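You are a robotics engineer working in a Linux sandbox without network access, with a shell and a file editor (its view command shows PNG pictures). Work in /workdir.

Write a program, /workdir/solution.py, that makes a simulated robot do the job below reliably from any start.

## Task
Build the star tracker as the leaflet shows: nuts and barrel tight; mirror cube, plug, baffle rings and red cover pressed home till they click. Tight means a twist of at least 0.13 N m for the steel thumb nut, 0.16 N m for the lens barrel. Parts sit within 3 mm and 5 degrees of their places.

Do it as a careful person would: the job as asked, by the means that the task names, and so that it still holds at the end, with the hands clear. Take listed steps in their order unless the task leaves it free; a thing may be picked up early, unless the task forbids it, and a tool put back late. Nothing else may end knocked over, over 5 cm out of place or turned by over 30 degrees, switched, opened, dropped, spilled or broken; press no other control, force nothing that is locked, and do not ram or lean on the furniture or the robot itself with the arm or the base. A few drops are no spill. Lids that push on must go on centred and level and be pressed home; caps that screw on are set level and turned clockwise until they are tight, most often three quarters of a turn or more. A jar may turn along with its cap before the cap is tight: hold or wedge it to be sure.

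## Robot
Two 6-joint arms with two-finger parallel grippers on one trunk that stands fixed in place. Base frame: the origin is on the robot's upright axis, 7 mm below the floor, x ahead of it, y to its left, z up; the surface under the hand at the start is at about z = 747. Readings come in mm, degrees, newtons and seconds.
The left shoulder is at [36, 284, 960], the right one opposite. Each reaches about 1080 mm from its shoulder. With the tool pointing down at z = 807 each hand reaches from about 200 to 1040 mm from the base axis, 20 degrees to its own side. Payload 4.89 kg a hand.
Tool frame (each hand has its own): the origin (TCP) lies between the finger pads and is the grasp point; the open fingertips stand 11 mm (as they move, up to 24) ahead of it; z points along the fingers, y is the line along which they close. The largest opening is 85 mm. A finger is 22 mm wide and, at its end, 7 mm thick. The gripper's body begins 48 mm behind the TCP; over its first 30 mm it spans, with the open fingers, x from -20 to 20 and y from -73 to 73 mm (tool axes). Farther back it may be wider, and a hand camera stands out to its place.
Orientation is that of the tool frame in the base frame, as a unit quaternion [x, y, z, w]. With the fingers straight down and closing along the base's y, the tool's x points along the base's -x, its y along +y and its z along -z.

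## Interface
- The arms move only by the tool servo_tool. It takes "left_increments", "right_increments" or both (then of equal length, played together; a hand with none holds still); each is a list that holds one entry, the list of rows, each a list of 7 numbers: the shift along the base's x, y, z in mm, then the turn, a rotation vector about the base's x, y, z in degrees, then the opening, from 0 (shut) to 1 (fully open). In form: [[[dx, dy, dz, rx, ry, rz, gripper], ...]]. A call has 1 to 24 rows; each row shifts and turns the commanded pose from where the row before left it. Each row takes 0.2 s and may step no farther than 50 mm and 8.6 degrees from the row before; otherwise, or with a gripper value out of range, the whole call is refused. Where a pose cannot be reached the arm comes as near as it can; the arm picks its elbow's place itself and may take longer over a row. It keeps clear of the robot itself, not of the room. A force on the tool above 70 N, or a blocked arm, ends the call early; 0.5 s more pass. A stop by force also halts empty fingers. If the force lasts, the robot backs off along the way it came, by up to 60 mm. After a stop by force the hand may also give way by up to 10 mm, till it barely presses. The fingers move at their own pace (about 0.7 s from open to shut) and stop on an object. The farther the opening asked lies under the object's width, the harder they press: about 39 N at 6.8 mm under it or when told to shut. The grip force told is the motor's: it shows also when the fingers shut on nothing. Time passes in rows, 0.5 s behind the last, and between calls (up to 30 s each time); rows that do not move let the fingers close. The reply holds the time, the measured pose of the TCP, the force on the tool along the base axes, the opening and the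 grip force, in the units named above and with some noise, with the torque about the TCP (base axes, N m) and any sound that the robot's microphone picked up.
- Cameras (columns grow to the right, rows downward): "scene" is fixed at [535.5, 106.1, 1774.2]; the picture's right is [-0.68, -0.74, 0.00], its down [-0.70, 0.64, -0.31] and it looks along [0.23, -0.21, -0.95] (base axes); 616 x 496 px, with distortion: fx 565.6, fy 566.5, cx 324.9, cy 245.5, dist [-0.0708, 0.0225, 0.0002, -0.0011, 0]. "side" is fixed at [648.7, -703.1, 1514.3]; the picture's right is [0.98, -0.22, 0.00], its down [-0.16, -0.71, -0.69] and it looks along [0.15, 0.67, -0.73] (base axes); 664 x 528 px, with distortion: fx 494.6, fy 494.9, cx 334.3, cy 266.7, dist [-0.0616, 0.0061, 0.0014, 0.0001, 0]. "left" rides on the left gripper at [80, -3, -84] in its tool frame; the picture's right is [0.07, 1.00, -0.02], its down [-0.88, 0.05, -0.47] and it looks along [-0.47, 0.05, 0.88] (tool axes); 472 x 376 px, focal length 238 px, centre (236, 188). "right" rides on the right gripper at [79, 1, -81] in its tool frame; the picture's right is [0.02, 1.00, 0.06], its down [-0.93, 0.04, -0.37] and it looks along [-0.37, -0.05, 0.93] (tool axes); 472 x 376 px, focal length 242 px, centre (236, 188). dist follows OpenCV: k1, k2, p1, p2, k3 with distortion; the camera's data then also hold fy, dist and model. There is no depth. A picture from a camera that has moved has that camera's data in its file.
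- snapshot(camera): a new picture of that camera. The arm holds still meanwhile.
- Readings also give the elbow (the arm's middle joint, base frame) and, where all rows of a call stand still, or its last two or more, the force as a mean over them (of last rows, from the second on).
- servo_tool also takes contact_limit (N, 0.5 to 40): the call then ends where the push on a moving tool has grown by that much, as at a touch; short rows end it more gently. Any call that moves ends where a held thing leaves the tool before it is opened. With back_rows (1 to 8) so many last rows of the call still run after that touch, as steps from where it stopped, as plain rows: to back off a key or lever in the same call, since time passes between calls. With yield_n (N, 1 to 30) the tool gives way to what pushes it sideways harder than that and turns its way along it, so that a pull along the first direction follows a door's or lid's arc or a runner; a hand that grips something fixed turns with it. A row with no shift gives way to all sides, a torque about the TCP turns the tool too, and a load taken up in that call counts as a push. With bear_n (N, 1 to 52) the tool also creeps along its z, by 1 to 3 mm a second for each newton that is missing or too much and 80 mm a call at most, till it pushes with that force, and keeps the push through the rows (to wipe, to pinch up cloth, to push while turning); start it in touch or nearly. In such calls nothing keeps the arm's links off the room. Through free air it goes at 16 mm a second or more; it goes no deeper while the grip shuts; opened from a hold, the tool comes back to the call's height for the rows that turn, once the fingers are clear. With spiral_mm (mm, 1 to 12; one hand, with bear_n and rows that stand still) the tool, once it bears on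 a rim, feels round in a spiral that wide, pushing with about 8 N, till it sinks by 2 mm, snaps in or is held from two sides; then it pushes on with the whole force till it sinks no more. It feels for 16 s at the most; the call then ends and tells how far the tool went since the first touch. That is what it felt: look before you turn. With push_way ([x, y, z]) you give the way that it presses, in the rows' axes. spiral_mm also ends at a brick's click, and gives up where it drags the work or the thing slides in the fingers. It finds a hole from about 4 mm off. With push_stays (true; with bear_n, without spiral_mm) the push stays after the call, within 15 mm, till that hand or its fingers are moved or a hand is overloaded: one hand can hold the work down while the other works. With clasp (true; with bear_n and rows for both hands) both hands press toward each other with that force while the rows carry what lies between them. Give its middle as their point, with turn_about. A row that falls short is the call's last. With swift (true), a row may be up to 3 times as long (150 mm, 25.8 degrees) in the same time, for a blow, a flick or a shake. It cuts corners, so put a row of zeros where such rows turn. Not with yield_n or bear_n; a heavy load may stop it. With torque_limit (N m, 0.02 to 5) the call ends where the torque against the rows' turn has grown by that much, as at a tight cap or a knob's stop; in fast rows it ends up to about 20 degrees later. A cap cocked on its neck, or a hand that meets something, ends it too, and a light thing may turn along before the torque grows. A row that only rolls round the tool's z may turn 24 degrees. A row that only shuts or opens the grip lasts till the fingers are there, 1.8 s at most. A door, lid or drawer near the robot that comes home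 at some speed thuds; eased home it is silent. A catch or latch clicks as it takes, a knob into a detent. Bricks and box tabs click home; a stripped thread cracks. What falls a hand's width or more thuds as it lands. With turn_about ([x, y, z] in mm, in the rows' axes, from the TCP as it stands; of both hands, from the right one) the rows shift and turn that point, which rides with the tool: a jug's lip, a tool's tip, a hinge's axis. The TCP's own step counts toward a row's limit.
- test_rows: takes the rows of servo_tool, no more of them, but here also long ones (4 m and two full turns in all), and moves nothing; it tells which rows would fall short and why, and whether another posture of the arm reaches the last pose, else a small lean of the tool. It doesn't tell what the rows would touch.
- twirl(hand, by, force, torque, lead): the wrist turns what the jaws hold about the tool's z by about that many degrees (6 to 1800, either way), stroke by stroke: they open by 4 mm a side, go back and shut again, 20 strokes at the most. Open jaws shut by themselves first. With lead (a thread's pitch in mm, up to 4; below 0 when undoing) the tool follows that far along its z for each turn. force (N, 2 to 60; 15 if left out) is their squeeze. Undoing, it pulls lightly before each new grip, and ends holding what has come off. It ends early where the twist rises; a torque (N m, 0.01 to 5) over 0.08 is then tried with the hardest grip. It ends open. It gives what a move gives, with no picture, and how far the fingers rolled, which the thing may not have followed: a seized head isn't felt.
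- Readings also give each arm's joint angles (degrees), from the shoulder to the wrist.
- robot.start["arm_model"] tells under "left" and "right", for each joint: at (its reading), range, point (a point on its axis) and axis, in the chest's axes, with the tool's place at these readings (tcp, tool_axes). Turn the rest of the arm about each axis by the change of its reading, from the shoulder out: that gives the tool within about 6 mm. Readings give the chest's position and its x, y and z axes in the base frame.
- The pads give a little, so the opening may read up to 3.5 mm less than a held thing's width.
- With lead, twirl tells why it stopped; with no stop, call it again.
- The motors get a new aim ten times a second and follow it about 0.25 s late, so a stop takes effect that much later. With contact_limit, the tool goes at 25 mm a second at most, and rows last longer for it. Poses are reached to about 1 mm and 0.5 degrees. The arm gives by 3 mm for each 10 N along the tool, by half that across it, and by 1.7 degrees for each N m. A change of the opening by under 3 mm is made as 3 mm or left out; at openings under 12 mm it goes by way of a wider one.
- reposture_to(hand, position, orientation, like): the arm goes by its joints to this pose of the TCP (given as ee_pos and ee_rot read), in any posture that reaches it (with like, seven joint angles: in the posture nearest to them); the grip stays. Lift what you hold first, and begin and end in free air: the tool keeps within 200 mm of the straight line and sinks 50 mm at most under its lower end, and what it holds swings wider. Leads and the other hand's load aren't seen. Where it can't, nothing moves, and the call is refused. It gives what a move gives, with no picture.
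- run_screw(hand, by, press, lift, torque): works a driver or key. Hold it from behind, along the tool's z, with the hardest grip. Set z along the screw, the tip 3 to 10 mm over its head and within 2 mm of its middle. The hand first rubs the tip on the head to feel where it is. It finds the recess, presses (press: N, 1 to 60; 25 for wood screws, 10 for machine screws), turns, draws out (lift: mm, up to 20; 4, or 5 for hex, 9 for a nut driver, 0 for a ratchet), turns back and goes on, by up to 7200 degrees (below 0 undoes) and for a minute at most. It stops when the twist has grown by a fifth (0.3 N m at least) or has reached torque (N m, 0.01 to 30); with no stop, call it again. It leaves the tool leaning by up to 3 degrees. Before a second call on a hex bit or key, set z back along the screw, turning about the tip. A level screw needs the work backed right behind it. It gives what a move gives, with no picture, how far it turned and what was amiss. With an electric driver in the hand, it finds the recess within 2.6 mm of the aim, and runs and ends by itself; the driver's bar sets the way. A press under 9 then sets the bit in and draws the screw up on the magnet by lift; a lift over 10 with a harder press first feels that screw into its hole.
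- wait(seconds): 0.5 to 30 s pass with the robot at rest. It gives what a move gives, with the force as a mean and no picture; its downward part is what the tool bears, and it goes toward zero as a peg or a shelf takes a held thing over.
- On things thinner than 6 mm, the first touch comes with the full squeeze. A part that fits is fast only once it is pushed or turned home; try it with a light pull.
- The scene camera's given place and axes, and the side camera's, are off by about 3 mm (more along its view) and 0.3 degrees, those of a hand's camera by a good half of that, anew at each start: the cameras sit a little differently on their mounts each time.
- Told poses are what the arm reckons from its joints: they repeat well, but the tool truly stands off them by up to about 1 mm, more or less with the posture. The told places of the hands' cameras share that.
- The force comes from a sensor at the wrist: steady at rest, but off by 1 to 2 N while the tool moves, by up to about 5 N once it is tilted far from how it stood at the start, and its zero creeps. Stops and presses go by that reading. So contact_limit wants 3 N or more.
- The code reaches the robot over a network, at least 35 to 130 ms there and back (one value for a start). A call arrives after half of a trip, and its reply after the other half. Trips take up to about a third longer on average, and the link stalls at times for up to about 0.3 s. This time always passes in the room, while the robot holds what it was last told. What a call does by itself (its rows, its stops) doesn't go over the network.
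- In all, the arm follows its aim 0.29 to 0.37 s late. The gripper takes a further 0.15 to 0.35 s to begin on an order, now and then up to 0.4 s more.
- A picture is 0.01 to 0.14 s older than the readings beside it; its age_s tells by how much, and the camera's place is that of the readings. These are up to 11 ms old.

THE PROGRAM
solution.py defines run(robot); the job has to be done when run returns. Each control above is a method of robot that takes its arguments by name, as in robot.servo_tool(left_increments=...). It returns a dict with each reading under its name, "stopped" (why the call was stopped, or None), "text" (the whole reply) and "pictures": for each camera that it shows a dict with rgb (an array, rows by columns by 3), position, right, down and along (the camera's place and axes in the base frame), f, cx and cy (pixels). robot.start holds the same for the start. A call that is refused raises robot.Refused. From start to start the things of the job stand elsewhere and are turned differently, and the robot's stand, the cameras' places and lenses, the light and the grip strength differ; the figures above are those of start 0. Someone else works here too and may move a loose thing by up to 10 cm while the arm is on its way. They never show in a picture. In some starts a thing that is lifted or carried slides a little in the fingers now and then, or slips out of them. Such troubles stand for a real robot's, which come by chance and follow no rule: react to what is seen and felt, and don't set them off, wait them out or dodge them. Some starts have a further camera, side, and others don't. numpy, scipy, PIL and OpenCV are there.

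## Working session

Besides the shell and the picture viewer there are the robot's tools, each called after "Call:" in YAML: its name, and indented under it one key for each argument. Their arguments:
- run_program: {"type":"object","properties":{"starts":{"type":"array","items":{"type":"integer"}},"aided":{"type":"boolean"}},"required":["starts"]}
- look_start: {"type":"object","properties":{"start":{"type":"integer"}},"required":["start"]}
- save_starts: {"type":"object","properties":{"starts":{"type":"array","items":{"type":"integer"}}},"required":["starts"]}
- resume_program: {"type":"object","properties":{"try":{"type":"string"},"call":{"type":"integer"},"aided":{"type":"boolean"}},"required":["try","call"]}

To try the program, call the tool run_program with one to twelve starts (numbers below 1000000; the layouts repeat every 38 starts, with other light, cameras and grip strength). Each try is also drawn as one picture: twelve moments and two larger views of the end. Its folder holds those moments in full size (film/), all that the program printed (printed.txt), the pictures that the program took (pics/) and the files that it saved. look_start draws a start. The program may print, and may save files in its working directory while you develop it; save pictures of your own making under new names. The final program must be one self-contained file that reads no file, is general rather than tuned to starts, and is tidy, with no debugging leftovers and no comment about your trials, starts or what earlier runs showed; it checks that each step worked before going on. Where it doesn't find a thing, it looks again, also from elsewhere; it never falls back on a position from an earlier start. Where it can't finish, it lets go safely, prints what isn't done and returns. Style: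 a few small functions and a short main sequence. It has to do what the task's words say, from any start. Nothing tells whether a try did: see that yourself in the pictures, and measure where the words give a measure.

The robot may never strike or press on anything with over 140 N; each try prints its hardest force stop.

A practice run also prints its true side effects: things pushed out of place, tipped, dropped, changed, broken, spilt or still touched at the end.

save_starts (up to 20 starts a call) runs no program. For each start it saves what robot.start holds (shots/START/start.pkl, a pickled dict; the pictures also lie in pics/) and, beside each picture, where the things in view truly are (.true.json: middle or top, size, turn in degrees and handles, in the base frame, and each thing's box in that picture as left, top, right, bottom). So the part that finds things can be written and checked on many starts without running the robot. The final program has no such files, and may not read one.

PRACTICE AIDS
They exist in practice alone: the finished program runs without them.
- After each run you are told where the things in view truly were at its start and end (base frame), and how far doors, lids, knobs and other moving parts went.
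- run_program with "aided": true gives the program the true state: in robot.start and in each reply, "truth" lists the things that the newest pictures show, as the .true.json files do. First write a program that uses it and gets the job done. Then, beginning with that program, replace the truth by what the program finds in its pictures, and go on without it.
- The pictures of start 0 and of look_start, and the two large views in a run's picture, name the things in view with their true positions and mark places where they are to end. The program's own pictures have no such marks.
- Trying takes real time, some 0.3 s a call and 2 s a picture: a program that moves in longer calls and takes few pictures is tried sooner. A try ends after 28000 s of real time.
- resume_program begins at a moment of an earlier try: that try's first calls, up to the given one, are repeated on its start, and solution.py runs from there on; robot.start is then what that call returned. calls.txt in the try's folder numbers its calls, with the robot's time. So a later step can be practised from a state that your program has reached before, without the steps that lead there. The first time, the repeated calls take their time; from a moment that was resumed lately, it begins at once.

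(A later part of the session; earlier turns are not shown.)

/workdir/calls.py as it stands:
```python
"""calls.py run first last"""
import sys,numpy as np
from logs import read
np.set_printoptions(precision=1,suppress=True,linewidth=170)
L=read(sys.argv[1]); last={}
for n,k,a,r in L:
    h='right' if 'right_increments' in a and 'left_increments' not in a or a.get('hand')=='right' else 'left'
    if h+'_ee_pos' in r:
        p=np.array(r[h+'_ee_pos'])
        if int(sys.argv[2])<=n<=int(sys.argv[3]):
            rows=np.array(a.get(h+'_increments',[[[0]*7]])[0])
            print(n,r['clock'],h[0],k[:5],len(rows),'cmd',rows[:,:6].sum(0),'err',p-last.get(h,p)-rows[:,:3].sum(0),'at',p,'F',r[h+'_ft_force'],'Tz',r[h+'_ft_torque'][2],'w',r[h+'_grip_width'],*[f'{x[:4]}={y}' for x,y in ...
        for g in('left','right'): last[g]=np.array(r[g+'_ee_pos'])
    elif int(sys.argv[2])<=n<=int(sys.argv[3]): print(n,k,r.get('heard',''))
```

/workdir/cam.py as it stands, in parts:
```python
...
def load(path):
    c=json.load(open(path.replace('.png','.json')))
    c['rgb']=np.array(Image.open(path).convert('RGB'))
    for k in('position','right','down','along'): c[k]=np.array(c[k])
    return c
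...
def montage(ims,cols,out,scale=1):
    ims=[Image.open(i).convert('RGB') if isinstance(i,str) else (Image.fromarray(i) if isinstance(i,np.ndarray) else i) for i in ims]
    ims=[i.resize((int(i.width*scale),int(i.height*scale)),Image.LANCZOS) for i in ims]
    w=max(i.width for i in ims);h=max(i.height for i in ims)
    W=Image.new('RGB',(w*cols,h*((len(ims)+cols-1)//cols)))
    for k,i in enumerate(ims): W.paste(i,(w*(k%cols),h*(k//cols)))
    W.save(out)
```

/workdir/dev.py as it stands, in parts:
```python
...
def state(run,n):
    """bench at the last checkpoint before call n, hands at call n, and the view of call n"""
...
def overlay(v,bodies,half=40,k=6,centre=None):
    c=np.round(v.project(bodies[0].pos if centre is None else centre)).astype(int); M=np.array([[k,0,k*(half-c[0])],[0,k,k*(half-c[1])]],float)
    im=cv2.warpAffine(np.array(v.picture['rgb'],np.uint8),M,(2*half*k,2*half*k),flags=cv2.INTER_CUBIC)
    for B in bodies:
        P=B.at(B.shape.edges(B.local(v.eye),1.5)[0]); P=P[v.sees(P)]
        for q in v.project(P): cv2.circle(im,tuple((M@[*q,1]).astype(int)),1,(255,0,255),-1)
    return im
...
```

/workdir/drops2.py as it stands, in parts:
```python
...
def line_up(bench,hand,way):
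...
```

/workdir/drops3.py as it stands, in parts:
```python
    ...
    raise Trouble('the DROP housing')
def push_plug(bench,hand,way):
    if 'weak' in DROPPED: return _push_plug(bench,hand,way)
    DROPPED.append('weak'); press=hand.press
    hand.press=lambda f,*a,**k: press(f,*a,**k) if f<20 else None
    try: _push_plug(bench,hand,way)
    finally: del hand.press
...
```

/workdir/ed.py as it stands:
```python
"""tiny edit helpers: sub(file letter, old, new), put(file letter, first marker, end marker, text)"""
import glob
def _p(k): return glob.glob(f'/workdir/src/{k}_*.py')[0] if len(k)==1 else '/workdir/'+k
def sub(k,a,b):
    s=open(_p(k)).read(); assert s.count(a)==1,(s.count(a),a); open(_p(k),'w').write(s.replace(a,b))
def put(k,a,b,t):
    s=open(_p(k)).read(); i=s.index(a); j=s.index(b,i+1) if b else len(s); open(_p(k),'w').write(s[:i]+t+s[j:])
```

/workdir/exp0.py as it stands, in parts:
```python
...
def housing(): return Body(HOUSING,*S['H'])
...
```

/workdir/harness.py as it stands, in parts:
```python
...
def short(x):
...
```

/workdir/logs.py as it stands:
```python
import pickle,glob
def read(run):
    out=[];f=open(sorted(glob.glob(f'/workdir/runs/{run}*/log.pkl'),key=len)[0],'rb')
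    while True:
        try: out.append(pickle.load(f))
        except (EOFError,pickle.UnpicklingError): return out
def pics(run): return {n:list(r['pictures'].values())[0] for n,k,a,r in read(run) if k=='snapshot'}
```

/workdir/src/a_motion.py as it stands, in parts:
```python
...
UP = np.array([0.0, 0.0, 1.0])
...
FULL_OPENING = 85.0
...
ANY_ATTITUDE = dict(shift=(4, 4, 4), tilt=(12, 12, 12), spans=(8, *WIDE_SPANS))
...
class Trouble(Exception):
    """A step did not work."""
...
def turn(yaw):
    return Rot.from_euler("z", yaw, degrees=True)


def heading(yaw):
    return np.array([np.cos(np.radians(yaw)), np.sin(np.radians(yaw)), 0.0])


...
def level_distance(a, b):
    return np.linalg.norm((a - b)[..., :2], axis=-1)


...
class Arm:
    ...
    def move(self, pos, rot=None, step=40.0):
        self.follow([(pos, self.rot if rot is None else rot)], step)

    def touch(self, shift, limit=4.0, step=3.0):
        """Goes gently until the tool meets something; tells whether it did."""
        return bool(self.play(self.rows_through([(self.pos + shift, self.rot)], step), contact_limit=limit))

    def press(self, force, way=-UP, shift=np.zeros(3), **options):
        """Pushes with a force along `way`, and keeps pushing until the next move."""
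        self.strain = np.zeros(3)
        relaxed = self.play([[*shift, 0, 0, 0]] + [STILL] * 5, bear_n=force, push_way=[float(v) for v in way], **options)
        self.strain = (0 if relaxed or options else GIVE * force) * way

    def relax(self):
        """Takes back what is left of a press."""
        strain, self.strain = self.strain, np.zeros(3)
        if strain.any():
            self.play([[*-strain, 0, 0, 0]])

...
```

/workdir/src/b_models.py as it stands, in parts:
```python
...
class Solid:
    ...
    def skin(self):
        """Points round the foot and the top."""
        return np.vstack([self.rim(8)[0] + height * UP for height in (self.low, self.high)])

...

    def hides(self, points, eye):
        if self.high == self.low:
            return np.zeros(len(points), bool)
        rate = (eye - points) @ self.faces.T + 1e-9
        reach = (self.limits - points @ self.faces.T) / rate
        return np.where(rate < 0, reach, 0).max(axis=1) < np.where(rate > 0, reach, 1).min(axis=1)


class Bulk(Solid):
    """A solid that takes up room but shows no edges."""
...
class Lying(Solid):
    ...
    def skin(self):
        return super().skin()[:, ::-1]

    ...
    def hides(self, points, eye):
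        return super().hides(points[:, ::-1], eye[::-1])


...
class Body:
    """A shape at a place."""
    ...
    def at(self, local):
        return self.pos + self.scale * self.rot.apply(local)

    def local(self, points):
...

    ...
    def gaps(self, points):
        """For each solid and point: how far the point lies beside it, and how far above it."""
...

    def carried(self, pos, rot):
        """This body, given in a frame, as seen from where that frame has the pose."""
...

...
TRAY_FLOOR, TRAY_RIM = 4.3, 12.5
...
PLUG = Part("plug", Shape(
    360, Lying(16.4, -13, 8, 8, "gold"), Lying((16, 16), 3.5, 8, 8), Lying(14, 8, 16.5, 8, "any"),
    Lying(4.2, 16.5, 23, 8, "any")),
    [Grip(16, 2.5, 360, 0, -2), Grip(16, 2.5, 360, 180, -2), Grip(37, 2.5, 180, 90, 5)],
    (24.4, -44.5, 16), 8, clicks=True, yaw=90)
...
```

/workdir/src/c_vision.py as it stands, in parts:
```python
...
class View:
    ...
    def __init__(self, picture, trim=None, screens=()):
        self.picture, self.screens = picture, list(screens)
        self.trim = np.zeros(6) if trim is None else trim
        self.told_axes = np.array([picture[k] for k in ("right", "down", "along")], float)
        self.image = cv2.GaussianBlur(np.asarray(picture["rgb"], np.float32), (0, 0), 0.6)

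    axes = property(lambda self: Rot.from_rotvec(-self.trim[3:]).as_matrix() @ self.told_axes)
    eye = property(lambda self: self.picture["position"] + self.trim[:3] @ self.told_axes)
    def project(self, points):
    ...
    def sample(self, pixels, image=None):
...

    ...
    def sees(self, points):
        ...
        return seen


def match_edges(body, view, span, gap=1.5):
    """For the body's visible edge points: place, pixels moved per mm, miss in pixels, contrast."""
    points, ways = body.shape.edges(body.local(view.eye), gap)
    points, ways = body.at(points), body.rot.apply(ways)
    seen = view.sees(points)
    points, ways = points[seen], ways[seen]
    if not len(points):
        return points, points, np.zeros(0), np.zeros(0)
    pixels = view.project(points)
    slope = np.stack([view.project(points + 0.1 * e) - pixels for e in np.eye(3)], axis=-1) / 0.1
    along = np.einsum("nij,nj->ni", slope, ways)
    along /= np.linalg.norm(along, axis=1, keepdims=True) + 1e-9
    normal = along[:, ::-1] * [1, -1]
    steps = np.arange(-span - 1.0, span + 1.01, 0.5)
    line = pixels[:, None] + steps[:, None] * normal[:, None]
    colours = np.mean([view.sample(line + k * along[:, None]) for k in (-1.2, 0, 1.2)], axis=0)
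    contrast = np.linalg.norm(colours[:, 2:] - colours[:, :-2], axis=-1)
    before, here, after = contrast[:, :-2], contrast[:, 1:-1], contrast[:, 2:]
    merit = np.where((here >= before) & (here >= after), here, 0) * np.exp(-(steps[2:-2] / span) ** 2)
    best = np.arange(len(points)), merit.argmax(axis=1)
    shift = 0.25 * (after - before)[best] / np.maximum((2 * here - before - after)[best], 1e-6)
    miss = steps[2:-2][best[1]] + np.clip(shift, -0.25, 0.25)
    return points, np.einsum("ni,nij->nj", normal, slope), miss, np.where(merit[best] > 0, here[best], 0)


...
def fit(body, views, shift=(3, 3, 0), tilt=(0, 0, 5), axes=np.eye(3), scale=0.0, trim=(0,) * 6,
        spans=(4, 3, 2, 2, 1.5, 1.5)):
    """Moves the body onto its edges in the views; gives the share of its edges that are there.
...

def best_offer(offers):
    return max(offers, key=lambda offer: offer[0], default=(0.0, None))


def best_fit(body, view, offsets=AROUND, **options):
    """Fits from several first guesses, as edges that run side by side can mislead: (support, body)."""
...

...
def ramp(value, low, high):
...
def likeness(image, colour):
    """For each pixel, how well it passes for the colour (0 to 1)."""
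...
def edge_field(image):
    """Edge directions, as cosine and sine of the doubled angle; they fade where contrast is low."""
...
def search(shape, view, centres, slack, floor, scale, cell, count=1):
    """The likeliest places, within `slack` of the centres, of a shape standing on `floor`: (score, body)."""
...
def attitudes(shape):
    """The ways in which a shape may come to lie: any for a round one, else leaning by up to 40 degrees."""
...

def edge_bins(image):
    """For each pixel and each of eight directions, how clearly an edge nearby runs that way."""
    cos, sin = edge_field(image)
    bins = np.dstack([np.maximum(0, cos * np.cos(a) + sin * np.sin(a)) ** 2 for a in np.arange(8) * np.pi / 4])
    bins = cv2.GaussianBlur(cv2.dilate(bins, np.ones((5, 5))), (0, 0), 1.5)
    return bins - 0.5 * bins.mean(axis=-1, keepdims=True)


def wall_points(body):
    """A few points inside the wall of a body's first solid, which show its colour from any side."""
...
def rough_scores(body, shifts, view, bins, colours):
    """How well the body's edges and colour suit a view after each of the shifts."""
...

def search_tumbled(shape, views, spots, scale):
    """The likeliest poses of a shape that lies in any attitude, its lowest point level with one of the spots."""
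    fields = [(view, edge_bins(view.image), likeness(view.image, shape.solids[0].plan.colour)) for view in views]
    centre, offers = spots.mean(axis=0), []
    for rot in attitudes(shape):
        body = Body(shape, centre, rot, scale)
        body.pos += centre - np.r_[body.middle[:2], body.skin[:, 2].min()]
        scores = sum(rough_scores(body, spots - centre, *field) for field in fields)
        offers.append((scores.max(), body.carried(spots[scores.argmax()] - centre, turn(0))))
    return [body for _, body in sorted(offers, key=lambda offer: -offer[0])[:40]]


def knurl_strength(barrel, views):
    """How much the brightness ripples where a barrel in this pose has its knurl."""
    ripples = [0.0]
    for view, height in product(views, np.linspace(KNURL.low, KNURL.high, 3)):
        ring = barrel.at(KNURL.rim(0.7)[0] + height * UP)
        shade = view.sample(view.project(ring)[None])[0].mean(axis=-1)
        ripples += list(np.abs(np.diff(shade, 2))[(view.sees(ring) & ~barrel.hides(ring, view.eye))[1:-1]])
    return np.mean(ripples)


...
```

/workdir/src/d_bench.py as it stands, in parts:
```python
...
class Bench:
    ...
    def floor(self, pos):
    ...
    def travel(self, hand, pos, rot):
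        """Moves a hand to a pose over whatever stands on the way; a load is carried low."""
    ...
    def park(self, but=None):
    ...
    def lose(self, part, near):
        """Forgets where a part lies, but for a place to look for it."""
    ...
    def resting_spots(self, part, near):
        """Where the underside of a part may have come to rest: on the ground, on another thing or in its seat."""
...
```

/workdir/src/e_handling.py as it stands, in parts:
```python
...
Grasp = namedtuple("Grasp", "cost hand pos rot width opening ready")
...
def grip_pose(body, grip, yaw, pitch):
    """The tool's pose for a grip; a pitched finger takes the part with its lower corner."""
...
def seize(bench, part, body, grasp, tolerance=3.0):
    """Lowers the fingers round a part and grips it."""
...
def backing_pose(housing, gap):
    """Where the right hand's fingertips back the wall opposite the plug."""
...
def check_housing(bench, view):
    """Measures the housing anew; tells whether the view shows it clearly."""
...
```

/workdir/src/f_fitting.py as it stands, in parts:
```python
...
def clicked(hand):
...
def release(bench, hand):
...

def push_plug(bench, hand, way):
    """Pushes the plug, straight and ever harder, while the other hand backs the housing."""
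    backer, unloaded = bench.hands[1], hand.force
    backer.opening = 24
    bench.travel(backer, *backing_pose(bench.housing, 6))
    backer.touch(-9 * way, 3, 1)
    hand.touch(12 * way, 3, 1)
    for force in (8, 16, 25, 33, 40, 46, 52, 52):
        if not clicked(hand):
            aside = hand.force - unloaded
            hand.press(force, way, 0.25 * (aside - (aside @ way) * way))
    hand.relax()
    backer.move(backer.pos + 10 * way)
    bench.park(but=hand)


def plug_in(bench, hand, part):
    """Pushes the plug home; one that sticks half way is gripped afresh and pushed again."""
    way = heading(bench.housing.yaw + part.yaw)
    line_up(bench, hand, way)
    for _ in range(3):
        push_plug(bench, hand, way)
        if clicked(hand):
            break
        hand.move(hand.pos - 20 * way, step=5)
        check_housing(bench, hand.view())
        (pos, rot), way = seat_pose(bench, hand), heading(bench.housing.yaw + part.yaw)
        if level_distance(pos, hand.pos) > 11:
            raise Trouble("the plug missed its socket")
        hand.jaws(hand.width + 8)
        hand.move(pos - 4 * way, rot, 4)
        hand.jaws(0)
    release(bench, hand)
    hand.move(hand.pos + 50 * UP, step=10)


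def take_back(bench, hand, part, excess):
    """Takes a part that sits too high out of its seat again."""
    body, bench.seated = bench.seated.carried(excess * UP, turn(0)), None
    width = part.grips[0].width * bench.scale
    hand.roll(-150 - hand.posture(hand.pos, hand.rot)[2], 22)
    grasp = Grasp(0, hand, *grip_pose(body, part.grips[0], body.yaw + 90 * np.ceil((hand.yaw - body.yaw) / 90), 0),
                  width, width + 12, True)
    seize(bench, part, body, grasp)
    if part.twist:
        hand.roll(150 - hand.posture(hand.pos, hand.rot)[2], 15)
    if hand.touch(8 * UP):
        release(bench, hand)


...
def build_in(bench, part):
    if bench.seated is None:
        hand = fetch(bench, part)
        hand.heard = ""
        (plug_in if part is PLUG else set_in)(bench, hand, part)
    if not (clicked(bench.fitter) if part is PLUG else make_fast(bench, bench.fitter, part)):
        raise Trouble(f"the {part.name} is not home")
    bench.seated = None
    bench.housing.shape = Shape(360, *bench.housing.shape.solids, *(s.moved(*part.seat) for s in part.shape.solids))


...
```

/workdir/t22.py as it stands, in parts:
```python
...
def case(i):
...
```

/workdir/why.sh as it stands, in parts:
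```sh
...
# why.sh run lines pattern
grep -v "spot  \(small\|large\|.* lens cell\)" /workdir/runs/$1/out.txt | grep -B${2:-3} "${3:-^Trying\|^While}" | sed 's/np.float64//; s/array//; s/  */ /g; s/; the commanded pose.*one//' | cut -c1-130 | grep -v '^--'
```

View /workdir/v/b.png

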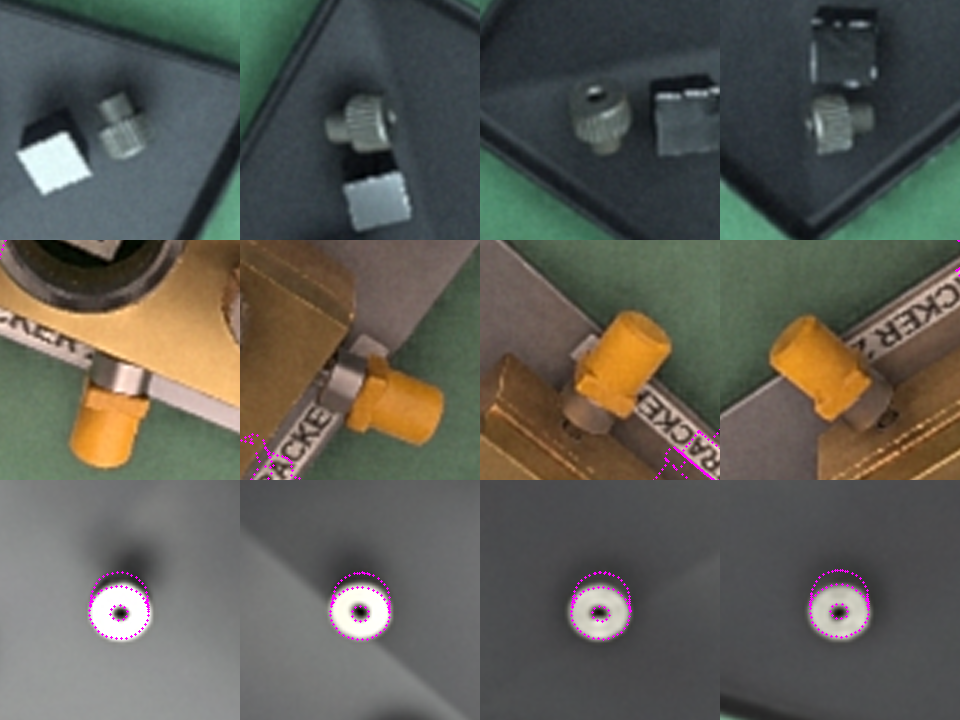

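```bash
cd /workdir && python3 calls.py 021_start42 233 249 | sed 's/  */ /g' | cut -c1-170; python3 calls.py 021_start48 279 291 | sed 's/  */ /g' | cut -c1-170; cat > t23.py <<'EOF'
exec(open('dev.py').read())
from logs import pics
ims=[]
for run,lo,hi in (('021_start42',238,249),('021_start48',284,295),('020_start47',339,350)):
    n=[n for n in pics(run) if lo<n<hi][0]
    b,h,v=state(run,n); p=short(b.housing); ok=check_housing(b,v); print(n,p,ok,short(b.housing),h.pos,b.housing.at(PLUG.seat))
    ims.append(overlay(v,[b.housing],half=170,k=1,centre=h.pos-20*UP))
montage(ims,3,'v/b.png',1)
EOF
python3 t23.py
```

```text
233 560.6 r servo 24 cmd [ 281.3 486.8 -162.5 22.2 -20.7 80.1] err [ 0.4 0.4 -0.1] at [731.7 -63. 837.2] F [-0.2, -1.6, 0.0] Tz 0.01 w 24.0 
234 561.7 r servo 2 cmd [ 0. 0. -65.2 0. 0. -0. ] err [0. 0. 0.6] at [731.7 -63. 772.6] F [0.1, -1.5, 0.3] Tz 0.04 w 24.0 
235 563.5 r servo 9 cmd [ 0.4 9. 0. -0. 0. 0. ] err [-0.5 -5.4 -0.3] at [731.6 -59.4 772.3] F [-0.6, -2.4, -0.9] Tz -0.01 w 24.0 cont=3 stopped in row 6 (right hand): the
236 565.8 l servo 13 cmd [ -0.5 -12. 0. -0. -0. -0. ] err [ 0.6 6.7 -0.2] at [743.7 35.2 773.7] F [0.3, 0.2, -0.9] Tz -0.01 w 14.9 cont=3 stopped in row 8 (left hand): th
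237 567.8 l servo 6 cmd [ 0.2 -0. 0. 0. 0. 0. ] err [ 0. -1.6 -0. ] at [743.9 33.6 773.7] F [-0.5, 8.8, 0.2] Tz -0.05 w 14.9 bear=8 
238 569.7 l servo 6 cmd [-0.1 0. 0.3 0. 0. 0. ] err [ 0.3 -3.4 -0.3] at [744.1 30.2 773.7] F [-1.1, 13.6, 0.4] Tz -0.08 w 14.9 bear=16 
239 570.6 l servo 1 cmd [0.3 7.2 0. 0. 0. 0. ] err [-0.6 -5.7 -0.1] at [743.8 31.7 773.6] F [1.3, 0.3, -0.5] Tz 0.03 w 14.9 
240 571.5 r servo 1 cmd [ -0.4 -10. 0. 0. -0. 0. ] err [-0.6 1. -0.2] at [730.6 -69.3 772.4] F [-0.3, -1.2, -0.2] Tz 0.0 w 24.0 
241 577.1 r servo 24 cmd [-280.6 -480.7 227.6 -22.4 20.6 -80.1] err [-0.3 -0.6 0.3] at [ 449.7 -550.6 1000.3] F [0.4, 0.1, -0.6] Tz 0.02 w 24.0 
242 578.2 r servo 2 cmd [0. 0. 0. 0. 0. 0.] err [ 0. 0.2 -0.3] at [ 449.7 -550.4 1000. ] F [0.7, 0.2, -0.5] Tz 0.03 w 24.0 
243 579.7 l servo 4 cmd [ 0.8 20. 0. 0. -0. 0. ] err [ 0.1 -0.6 -0.1] at [744.5 51.9 773.4] F [0.0, -1.5, -3.9] Tz -0.01 w 14.9 
244 snapshot 
245 585.1 l servo 1 cmd [0. 0. 0. 0. 0. 0.] err [0. 0. 0.] at [744.5 51.9 773.4] F [0.1, -1.4, -3.7] Tz 0.0 w 14.9 
246 586.8 l servo 5 cmd [-1.7 22.1 -0.8 -0.3 0. 7.2] err [-0.5 0.7 1. ] at [742.3 74.7 773.6] F [-2.1, 1.8, -2.9] Tz -0.05 w 14.9 
247 587.9 l servo 7 cmd [ 0. 0. -20. -0. 0. -0.] err [ 0.1 0.1 19.9] at [742.4 74.8 773.5] F [-0.8, 1.1, -2.9] Tz -0.06 w 14.9 cont=4.0 stopped in row 3 (left hand): the 
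248 589.2 l servo 1 cmd [0. 0. 0. 0. 0. 0.] err [0.1 0. 0.1] at [742.5 74.8 773.6] F [-0.2, 0.8, -0.2] Tz -0.01 w 26.9 
249 590.6 l servo 3 cmd [ 0. 0. 30. -0. -0. 0.] err [ 0.3 -0.6 -0.2] at [742.8 74.2 803.4] F [-0.4, 1.3, -0.8] Tz -0.03 w 26.9 
279 666.3 l servo 1 cmd [-1.4 -4.7 -0.5 0.2 0.3 0.2] err [-0.1 0.4 0.2] at [694.1 -78.6 792.4] F [-0.4, -0.3, -0.1] Tz 0.0 w 15.5 
280 667.4 l servo 1 cmd [-0.9 -4.2 -0.2 -0.2 0.1 0.2] err [ 0.4 0. -0.9] at [693.6 -82.8 791.3] F [-0.3, -0.8, -0.6] Tz 0.01 w 15.5 
281 672.7 r servo 21 cmd [ 213.3 360.7 -208.8 19.8 -22.5 71.5] err [-0.1 -0.6 -0.2] at [ 662.9 -188.5 791.2] F [0.3, -0.4, -0.3] Tz 0.01 w 23.6 
282 675.0 r servo 9 cmd [ 2.4 8.7 0. 0. -0. 0. ] err [-0.4 -2.9 0.3] at [ 664.9 -182.7 791.5] F [0.5, -2.2, -0.4] Tz 0.07 w 23.6 cont=3 stopped in row 8 (right hand): the
283 677.0 l servo 13 cmd [ -3.2 -11.6 0. 0. 0. 0. ] err [2. 7.5 0.4] at [692.1 -87. 791.9] F [0.6, 0.3, -0.3] Tz 0.01 w 15.5 cont=3 stopped in row 7 (left hand): the forc
284 679.0 l servo 6 cmd [ 0.1 -0. 0.1 0. 0. 0. ] err [-0.2 -1.1 0.3] at [692. -88.1 792.3] F [0.9, 7.9, 1.3] Tz -0.04 w 15.5 bear=8 
285 681.0 l servo 6 cmd [-0.3 0.1 0.5 0. 0. 0. ] err [-0.4 -3.7 0.3] at [691.3 -91.7 793.1] F [2.8, 12.5, 2.2] Tz -0.03 w 15.5 bear=16 
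286 681.9 l servo 1 cmd [1.9 6.9 0. 0. 0. 0. ] err [-1.9 -6.4 -0.3] at [691.3 -91.2 792.8] F [2.1, -1.8, 1.1] Tz 0.04 w 15.5 
287 682.8 r servo 1 cmd [-2.6 -9.6 0. 0. 0. -0. ] err [0.5 1.3 0.1] at [ 662. -192.4 791.8] F [0.8, -0.3, -1.0] Tz 0.05 w 23.6 
288 687.8 r servo 21 cmd [-212. -357.6 208.2 -19.8 22.6 -71.5] err [ 0.5 -0.5 0.2] at [ 450.5 -550.5 1000.2] F [0.1, 0.1, -1.1] Tz -0.01 w 23.6 
289 689.3 l servo 4 cmd [ 5.3 19.3 0. -0. -0. -0. ] err [-0.3 -0.6 0. ] at [696. -72.5 792.8] F [-0.4, -6.2, 0.5] Tz 0.01 w 15.5 
290 snapshot 
291 694.4 l servo 1 cmd [0. 0. 0. 0. 0. 0.] err [0. 0. 0.] at [696. -72.5 792.8] F [-0.5, -5.7, 0.8] Tz 0.02 w 15.5 
244 [759.6 -13.8 732.4]/177.7 False [759.6 -13.8 732.4]/177.7 [744.5  51.9 773.4] [738.7  28.1 747.1]
290 [ 701.1 -143.8  750.4]/164.8 False [ 701.1 -143.8  750.4]/164.8 [696.  -72.5 792.8] [689.6 -96.1 765.9]
345 [763.8 -26.1 749.9]/-165.7 True [762.8 -25.3 749.9]/-166.0 [721.7  38.7 791.7] [729.4  10.9 765.4]
```

View /workdir/v/b.png

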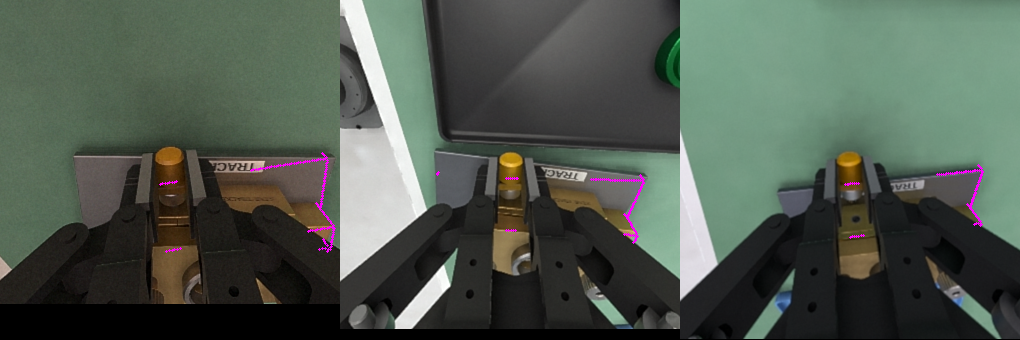

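```bash
cd /workdir && python3 calls.py 021_start48 321 323 | sed 's/  */ /g' | cut -c1-170; python3 - <<'EOF'
from logs import read
import numpy as np
np.set_printoptions(precision=1,suppress=True,linewidth=170)
for n,k,a,r in read('021_start48'):
    if n==322: print(r['text'][:400]); print(np.array(a['left_increments'][0])[:,:6])
EOF
grep -B3 "askew" runs/021_start48/out.txt | cut -c1-150
python3 - <<'EOF'
from ed import *
put('f','def push_plug','def take_back','''def push_plug(bench, hand, way):
    """Pushes the plug, straight and ever harder, while the other hand backs the housing; then lets go."""
    backer, unloaded = bench.hands[1], hand.force
    backer.opening = 24
    bench.travel(backer, *backing_pose(bench.housing, 6))
    backer.touch(-9 * way, 3, 1)
    hand.touch(12 * way, 3, 1)
    for force in (8, 16, 25, 33, 40, 46, 52, 52):
        if not clicked(hand):
            aside = hand.force - unloaded
            hand.press(force, way, 0.25 * (aside - (aside @ way) * way))
    hand.relax()
    backer.move(backer.pos + 10 * way)
    bench.park(but=hand)
    release(bench, hand)
    hand.move(hand.pos + 50 * UP, step=10)


def plug_in(bench, hand, part):
    way = heading(bench.housing.yaw + part.yaw)
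    line_up(bench, hand, way)
    push_plug(bench, hand, way)


def plug_in_again(bench, hand, part):
    """Grips a plug that has not clicked afresh; pushes it on if it is half in, else lines it up anew."""
    grip, hand.opening = part.grips[0], FULL_OPENING
    bench.lose(part, bench.seated.pos)
    bench.seated = None
    bench.travel(hand, bench.housing.at(part.seat) + 90 * UP, hand.rot)
    view = hand.view()
    check_housing(bench, view)
    seat = Body(part.shape, bench.housing.at(part.seat), turn(bench.housing.yaw + part.yaw), bench.scale)
    support, body = best_fit(seat, view, np.outer((0, -3, -6, -9), (1, 0, 0)))
    if support < 0.5:
        raise Trouble("the plug is not at its socket")
    width = grip.width * bench.scale
    seize(bench, part, body, Grasp(0, hand, *grip_pose(body, grip, seat.yaw, 0), width, width + 10, True))
    if level_distance(body.pos, seat.pos) < 4.5:
        return push_plug(bench, hand, heading(seat.yaw))
    hand.move(hand.pos - 12 * heading(seat.yaw), step=3)
    return plug_in(bench, hand, part)


''')
sub('f','''        (plug_in if part is PLUG else set_in)(bench, hand, part)
''','''        (plug_in if part is PLUG else set_in)(bench, hand, part)
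    elif part is PLUG and not clicked(bench.fitter):
        plug_in_again(bench, bench.fitter, part)
''')
EOF
```

```text
321 764.8 l servo 3 cmd [ 0. 0. 20. -0. 0. -0.] err [-0.1 -0.1 0.1] at [743.7 -12.2 800.8] F [0.0, -0.9, -0.2] Tz -0.02 w 15.5 
322 767.2 l servo 8 cmd [-48.1 -62.8 3.1 -0.1 -0.1 14.2] err [ 1. -0.1 15.2] at [696.6 -75.1 819.1] F [-3.3, 5.3, 28.6] Tz -0.1 w 15.5 
323 768.1 l servo 1 cmd [0. 0. 0. 0. 0. 0.] err [-0.1 0.1 -0.1] at [696.5 -75. 819. ] F [-3.0, 5.2, 28.6] Tz -0.08 w 15.5 
clock: 767.2
left_ee_pos: [696.6, -75.1, 819.1]
left_ee_rot: [0.8, 0.6, -0.002, 0.007]
left_ft_force: [-3.3, 5.3, 28.6]
left_ft_torque: [-0.27, 0.2, -0.1]
left_grip_width: 15.5
left_gripper_force: 43.4
left_joint angles: [28.2, 52.2, 0.0, 62.1, 114.8, 89.5, -78.1]
left_elbow: [353.0, 255.1, 1221.0]
right_ee_pos: [450.0, -550.0, 1000.5]
right_ee_rot: [0.0, 1.0, 0.0, -0.001]
right_ft_force: [-0.2, -
[[  0.    0.    0.   -0.    0.   -0. ]
 [  0.    0.    0.    0.    0.    0. ]
 [-16.  -20.9   0.3  -0.   -0.    4.7]
 [ -8.  -10.5  16.   -0.   -0.    2.4]
 [ -8.  -10.5  16.   -0.   -0.    2.4]
 [-16.  -20.9   0.   -0.   -0.    4.7]
 [  0.    0.    0.    0.    0.    0. ]
 [  0.    0.  -29.2   0.    0.    0. ]]
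[345 823s] best check_load [696.5 -76.7 790.2]/-106.7/L3 d [ 0.1 -0.  -1.8] [-2.3  0.7 -0. ] sup 0.52
[351 845s] best check_load [694.9 -50.6 776.8]/-109.7/L1 d [ 0.1 -0.1 -0.7] [-0.7  0.3  0. ] sup 0.47
[351 845s] best check_load [694.9 -50.6 776.3]/-109.7/L2 d [ 0.2 -0.1 -1.2] [-1.7  0.6 -0. ] sup 0.41
Trying again: the plug sits askew in the fingers
```

```bash
cd /workdir && python3 - <<'EOF'
from ed import *
put('c','def search_tumbled','def knurl_strength','''def search_tumbled(shape, views, spots, scale, count):
    """The likeliest poses of a shape that lies in any attitude, its lowest point level with one of the spots."""
    fields = [(view, edge_bins(view.image), likeness(view.image, shape.solids[0].plan.colour)) for view in views]
    centre, bodies = spots.mean(axis=0), [Body(shape, np.zeros(3), rot, scale) for rot in attitudes(shape)]
    for body in bodies:
        body.pos = centre - np.r_[body.middle[:2], body.skin[:, 2].min()]
    scores = np.array([sum(rough_scores(body, spots - centre, *field) for field in fields) for body in bodies])
    for _ in range(count):
        i, j = np.unravel_index(scores.argmax(), scores.shape)
        yield bodies[i].carried(spots[j] - centre, turn(0))
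        close = np.linalg.norm(spots - spots[j], axis=1) < 16
        scores[:, close] *= FADE
        scores[i, close] = 0


''')
sub('c','''def best_offer(''','''def alignment(body, views):
    """How well the edges in the views run along the body's own; mere texture gives about zero."""
    marks = [0.0]
    for view in views:
        points, ways = body.edges(view, 1.5)
        if len(points):
            pixels = view.project(points)
            angles = 2 * np.arctan2(*(view.project(points + ways) - pixels).T)
            cos, sin = (view.sample(pixels[None], field)[0] for field in view.edge_field)
            marks += list(cos * np.cos(angles) + sin * np.sin(angles))
    return max(0.0, np.mean(marks))


def best_offer(''')
sub('c','''    points, ways = body.shape.edges(body.local(view.eye), gap)
    points, ways = body.at(points), body.rot.apply(ways)
    seen = view.sees(points)
    points, ways = points[seen], ways[seen]
''','''    points, ways = body.edges(view, 1.5)
''')
sub('c','def match_edges(body, view, span, gap=1.5):','def match_edges(body, view, span):')
sub('b','''    def hides(self, points, eye):
        return self.shape.hides(self.local(points), self.local(eye))
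''','''    def hides(self, points, eye):
        return self.shape.hides(self.local(points), self.local(eye))

    def edges(self, view, gap):
        """Points along the edges that a view shows, and the edge's direction at each."""
        points, ways = self.shape.edges(self.local(view.eye), gap)
        seen = view.sees(self.at(points))
        return self.at(points)[seen], self.rot.apply(ways)[seen]
''')
sub('c','''(0, 0), 0.6)
''','''(0, 0), 0.6)
        self.edge_field = edge_field(self.image)
''')
sub('c','''def edge_bins(image):''','''def edge_bins(view):''')
sub('c','''    cos, sin = edge_field(image)
    bins''','''    cos, sin = view.edge_field
    bins''')
sub('c','edge_bins(view.image)','edge_bins(view)')
EOF
cat > t24.py <<'EOF'
"""fit many guesses per case, keep features"""
import sys; sys.argv.append(''); exec(open('t22.py').read())
FADE=0.96
def colour(B,views):
    wall=wall_points(B); c=np.hstack([v.sample(v.project(wall)[None])[:,v.sees(wall)] for v in views])
    return likeness(c,B.shape.solids[0].plan.colour).mean() if c.size else 0
def one(i):
    name,b,part,near,views,true,tilt=case(i); near=np.r_[near[:2],b.table]; t0=time.process_time(); rows=[]
    G=list(search_tumbled(part.shape,views,b.resting_spots(part,near),b.scale,80 if part.shape.radius<30 else 40))
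    U=[B for v in views[1:3] for _,B in search(part.shape,v,[near],112,b.table+TRAY_FLOOR/2,b.scale,0.8+part.shape.radius/80,3)]
    for k,B in list(enumerate(G))+[(-1,B) for B in U]:
        s=fit(B,views,**ANY_ATTITUDE); low=min(B.skin,key=lambda p:p[2])
        e=np.linalg.norm((B.pos if tilt<0 else B.middle)-true); ok=e<4.5 and (tilt<0 or abs(tilt-B.lean)<25)
        pen=0
        for o in b.bodies.values():
            if level_distance(o.pos,B.pos)<o.shape.radius+B.shape.radius+20:
                be,ab=o.gaps(B.skin); pen=max(pen,((be<-1.5)&(ab<-1.5)).any(axis=0).mean())
        rows.append((k,ok,e,s,alignment(B,views),colour(B,views),b.floor(low)-low[2],pen,B.lean,sum(len(B.edges(v,1.5)[0]) for v in views)))
    return name,part.name,np.abs(true-near)[:2].max(),time.process_time()-t0,np.array(rows)
I=[i for i,c in enumerate(D) if c[2].shape.radius<26 or i%3==0]
pickle.dump(Pool(2).map(one,I,1),open('feat.pkl','wb'))
EOF
nohup python3 t24.py > a.txt 2>&1 &
sleep 570; cat a.txt
```

```text
(no output)
```

```bash
cd /workdir && for i in $(seq 56); do pgrep -f t24.py >/dev/null || break; sleep 10; done; cat a.txt; ls -la feat.pkl
```

```text
-rw-r--r-- 1 agent agent 926814 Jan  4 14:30 feat.pkl
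```

```bash
cd /workdir && cat > t25.py <<'EOF'
import pickle,numpy as np,sys
F=pickle.load(open('feat.pkl','rb')); ramp=lambda v,a,b:np.clip((v-a)/(b-a),0,1)
print(len(F),'cpu',np.percentile([f[3] for f in F],[50,100]))
def score(R,kind):
    k,ok,e,s,al,col,sunk,pen,lean,n=R.T
    base=-0.04*np.maximum(0,sunk-1.5)
    return {'sup':s+base,'al':al+base,'geo':np.sqrt(s*al)+base,'alpen':al+base-0.5*pen,'alcol':(al+base-0.5*pen)*(0.7+0.3*ramp(col,0.05,0.4))}[kind]
for kind in ('sup','al','geo','alpen','alcol'):
    T,Fa,wrong=[],[],0
    for name,p,d,t,R in F:
        sc=score(R,kind); ok=R[:,1]>0; far=R[:,2]>12
        if ok.any(): T.append(sc[ok].max()); wrong+=not ok[sc.argmax()]
        if far.any(): Fa.append(sc[far].max())
    print(kind,'wrong',wrong,'true',np.sort(T)[:10].round(2),'false',np.sort(Fa)[::-1][:45:3].round(2))
kind=sys.argv[1]
for name,p,d,t,R in F:
    ok=R[:,1]>0; sc=score(R,kind); j=sc.argmax()
    if not ok.any() and d<100: print('missed',name,p,round(d),R[j,2:9].round(2))
    elif ok.any() and not ok[j]: print('wrong',name,p,R[j,2:9].round(2),R[ok][sc[ok].argmax(),2:9].round(2))
print('first rank',sorted(int(min(R[(R[:,1]>0)&(R[:,0]>=0),0],default=99)) for *_,R in F if R[:,1].any())[-30:])
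print('absent',sorted([(round(score(R,kind).max(),2),p.split()[-1]) for name,p,d,t,R in F if not R[:,1].any()])[::-1][:8])
EOF
python3 t25.py alpen | sed 's/np.float64//g; s/  */ /g'
```

```text
135 cpu [ 9.53713834 29.36670842]
sup wrong 10 true [0.42 0.43 0.43 0.45 0.57 0.63 0.64 0.65 0.66 0.66] false [0.91 0.86 0.85 0.82 0.78 0.73 0.71 0.69 0.66 0.65 0.64 0.63 0.63 0.62
 0.62]
al wrong 16 true [0.24 0.27 0.4 0.43 0.45 0.46 0.47 0.48 0.5 0.51] false [0.9 0.87 0.84 0.81 0.77 0.74 0.72 0.71 0.67 0.65 0.62 0.59 0.56 0.51
 0.47]
geo wrong 16 true [0.32 0.33 0.47 0.51 0.51 0.54 0.56 0.56 0.57 0.58] false [0.9 0.86 0.85 0.79 0.77 0.75 0.69 0.66 0.6 0.58 0.58 0.56 0.53 0.51
 0.48]
alpen wrong 10 true [0.24 0.27 0.39 0.39 0.4 0.4 0.41 0.42 0.43 0.45] false [0.87 0.79 0.74 0.72 0.66 0.63 0.62 0.59 0.57 0.55 0.53 0.51 0.48 0.46
 0.43]
alcol wrong 7 true [0.24 0.27 0.39 0.39 0.4 0.4 0.41 0.42 0.43 0.45] false [0.78 0.71 0.67 0.62 0.6 0.58 0.56 0.55 0.53 0.51 0.49 0.47 0.45 0.43
 0.42]
wrong 18_11 green lens cell [59.42 0.71 0.87 0.18 -2.43 0. 3.92] [ 2.22 0.81 0.75 1. 0.22 0.03 25.62]
wrong 18_23 far thumb nut [93.01 0.83 0.81 0.56 0.61 0.5 1.43] [ 8.100e-01 7.200e-01 5.600e-01 5.600e-01 -7.000e-02 0.000e+00
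 9.178e+01]
wrong 18_38 mirror cube [ 0.99 0.85 0.69 0.99 -2.8 0. 25.66] [ 2.45 0.57 0.45 0.99 -1.8 0. 19.03]
missed 19_35_141 far thumb nut 36 [21.52 0.38 0.65 0.47 2.98 0. 8.51]
missed 20_40_117 far thumb nut 27 [1.3983e+02 5.1000e-01 7.0000e-01 6.9000e-01 5.5000e-01 1.2000e-01
 1.6100e+01]
missed 20_46_274 near thumb nut 26 [22.48 0.5 0.56 0.73 -7.2 0. 20.82]
missed 21_42_258 plug 5 [19.34 0.37 0.36 0.94 -7.23 0. 47.69]
missed 21_42_268 plug 12 [18.38 0.34 0.31 0.93 -8.99 0. 35.02]
wrong 21_42_277 plug [16.83 0.39 0.36 0.77 0.61 0. 46.73] [ 4.3 0.43 0.24 0.72 -2.14 0. 7.31]
missed 21_42_288 plug 19 [19.16 0.37 0.35 0.91 -8.62 0. 33.62]
missed 21_42_297 plug 77 [25.34 0.44 0.26 0.7 -4.44 0. 17.36]
wrong 21_45_293 purple lens cell [68.05 0.8 0.79 0. 1.56 0. 1.35] [0.52 0.86 0.86 1. 0.43 0.44 0.25]
wrong 21_45_470 smallest baffle ring [ 1.4004e+02 5.8000e-01 7.7000e-01 6.6000e-01 -6.0000e-02 0.0000e+00
 5.2200e+00] [0.22 0.89 0.98 0.74 0.19 0.54 0.39]
wrong 21_48_473 green lens cell [75.43 0.8 0.87 0. 1.29 0. 3.07] [1.000e-01 7.100e-01 6.300e-01 9.900e-01 3.000e-02 0.000e+00 8.951e+01]
wrong 21_49_172 near thumb nut [103.44 0.32 0.43 0.97 -1.08 0. 10.77] [ 2.28 0.57 0.7 0.75 1.23 0.62 16.26]
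wrong 21_49_191 near thumb nut [103.75 0.34 0.43 0.97 -1.2 0. 15.51] [ 3.04 0.53 0.71 0.79 0.74 0.62 23.05]
wrong 21_49_219 near thumb nut [104.24 0.28 0.45 0.95 -1.91 0. 29.12] [ 2.15 0.62 0.72 0.75 0.84 0.62 13.56]
first rank [0, 0, 0, 0, 0, 0, 0, 0, 0, 1, 1, 1, 1, 1, 2, 2, 2, 3, 4, 6, 6, 7, 15, 20, 24, 33, 58, 99, 99, 99]
absent [((0.72), 'board'), ((0.64), 'nut'), ((0.59), 'nut'), ((0.56), 'nut'), ((0.43), 'nut'), ((0.39), 'nut'), ((0.36), 'plug'), ((0.35), 'plug')]
```

```bash
cd /workdir && ls && wc -l src/*.py && cat mk.sh
```

```text
__pycache__
a.txt
b.txt
calls.py
cam.py
cmd.py
crop.py
dev.py
dims.py
dropdata.py
drops.py
drops2.py
drops3.py
ed.py
ex.pkl
exdata.py
exp.py
exp0.py
exp_full.py
feat.pkl
harness.py
inhand.pkl
logs.py
meas.py
mk.sh
pics
runs
shots
solution.py
src
src_017
src_019
start0
t1.py
t10.py
t11.pkl
t11.py
t12.py
t13.py
t14.pkl
t14.py
t15.py
t16.py
t17.py
t18.py
t19.py
t2.py
t20.py
t21.py
t22.py
t23.py
t24.py
t25.py
t3.py
t4.py
t5.py
t6.py
t7.py
t7old.py
t8.py
t9.py
tops.py
v
why.sh
  167 src/a_motion.py
  261 src/b_models.py
  337 src/c_vision.py
  245 src/d_bench.py
  308 src/e_handling.py
  247 src/f_fitting.py
 1565 total
#!/bin/bash
# usage: mk.sh [final | "python lines such as RESUME='/workdir/runs/x/state9.pkl'; UNTIL='plug'"]
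cd /workdir
cat src/*.py > solution.py
if [ "$1" != final ]; then cat harness.py >> solution.py; echo "$1" >> solution.py; fi
python3 -m py_compile solution.py
```

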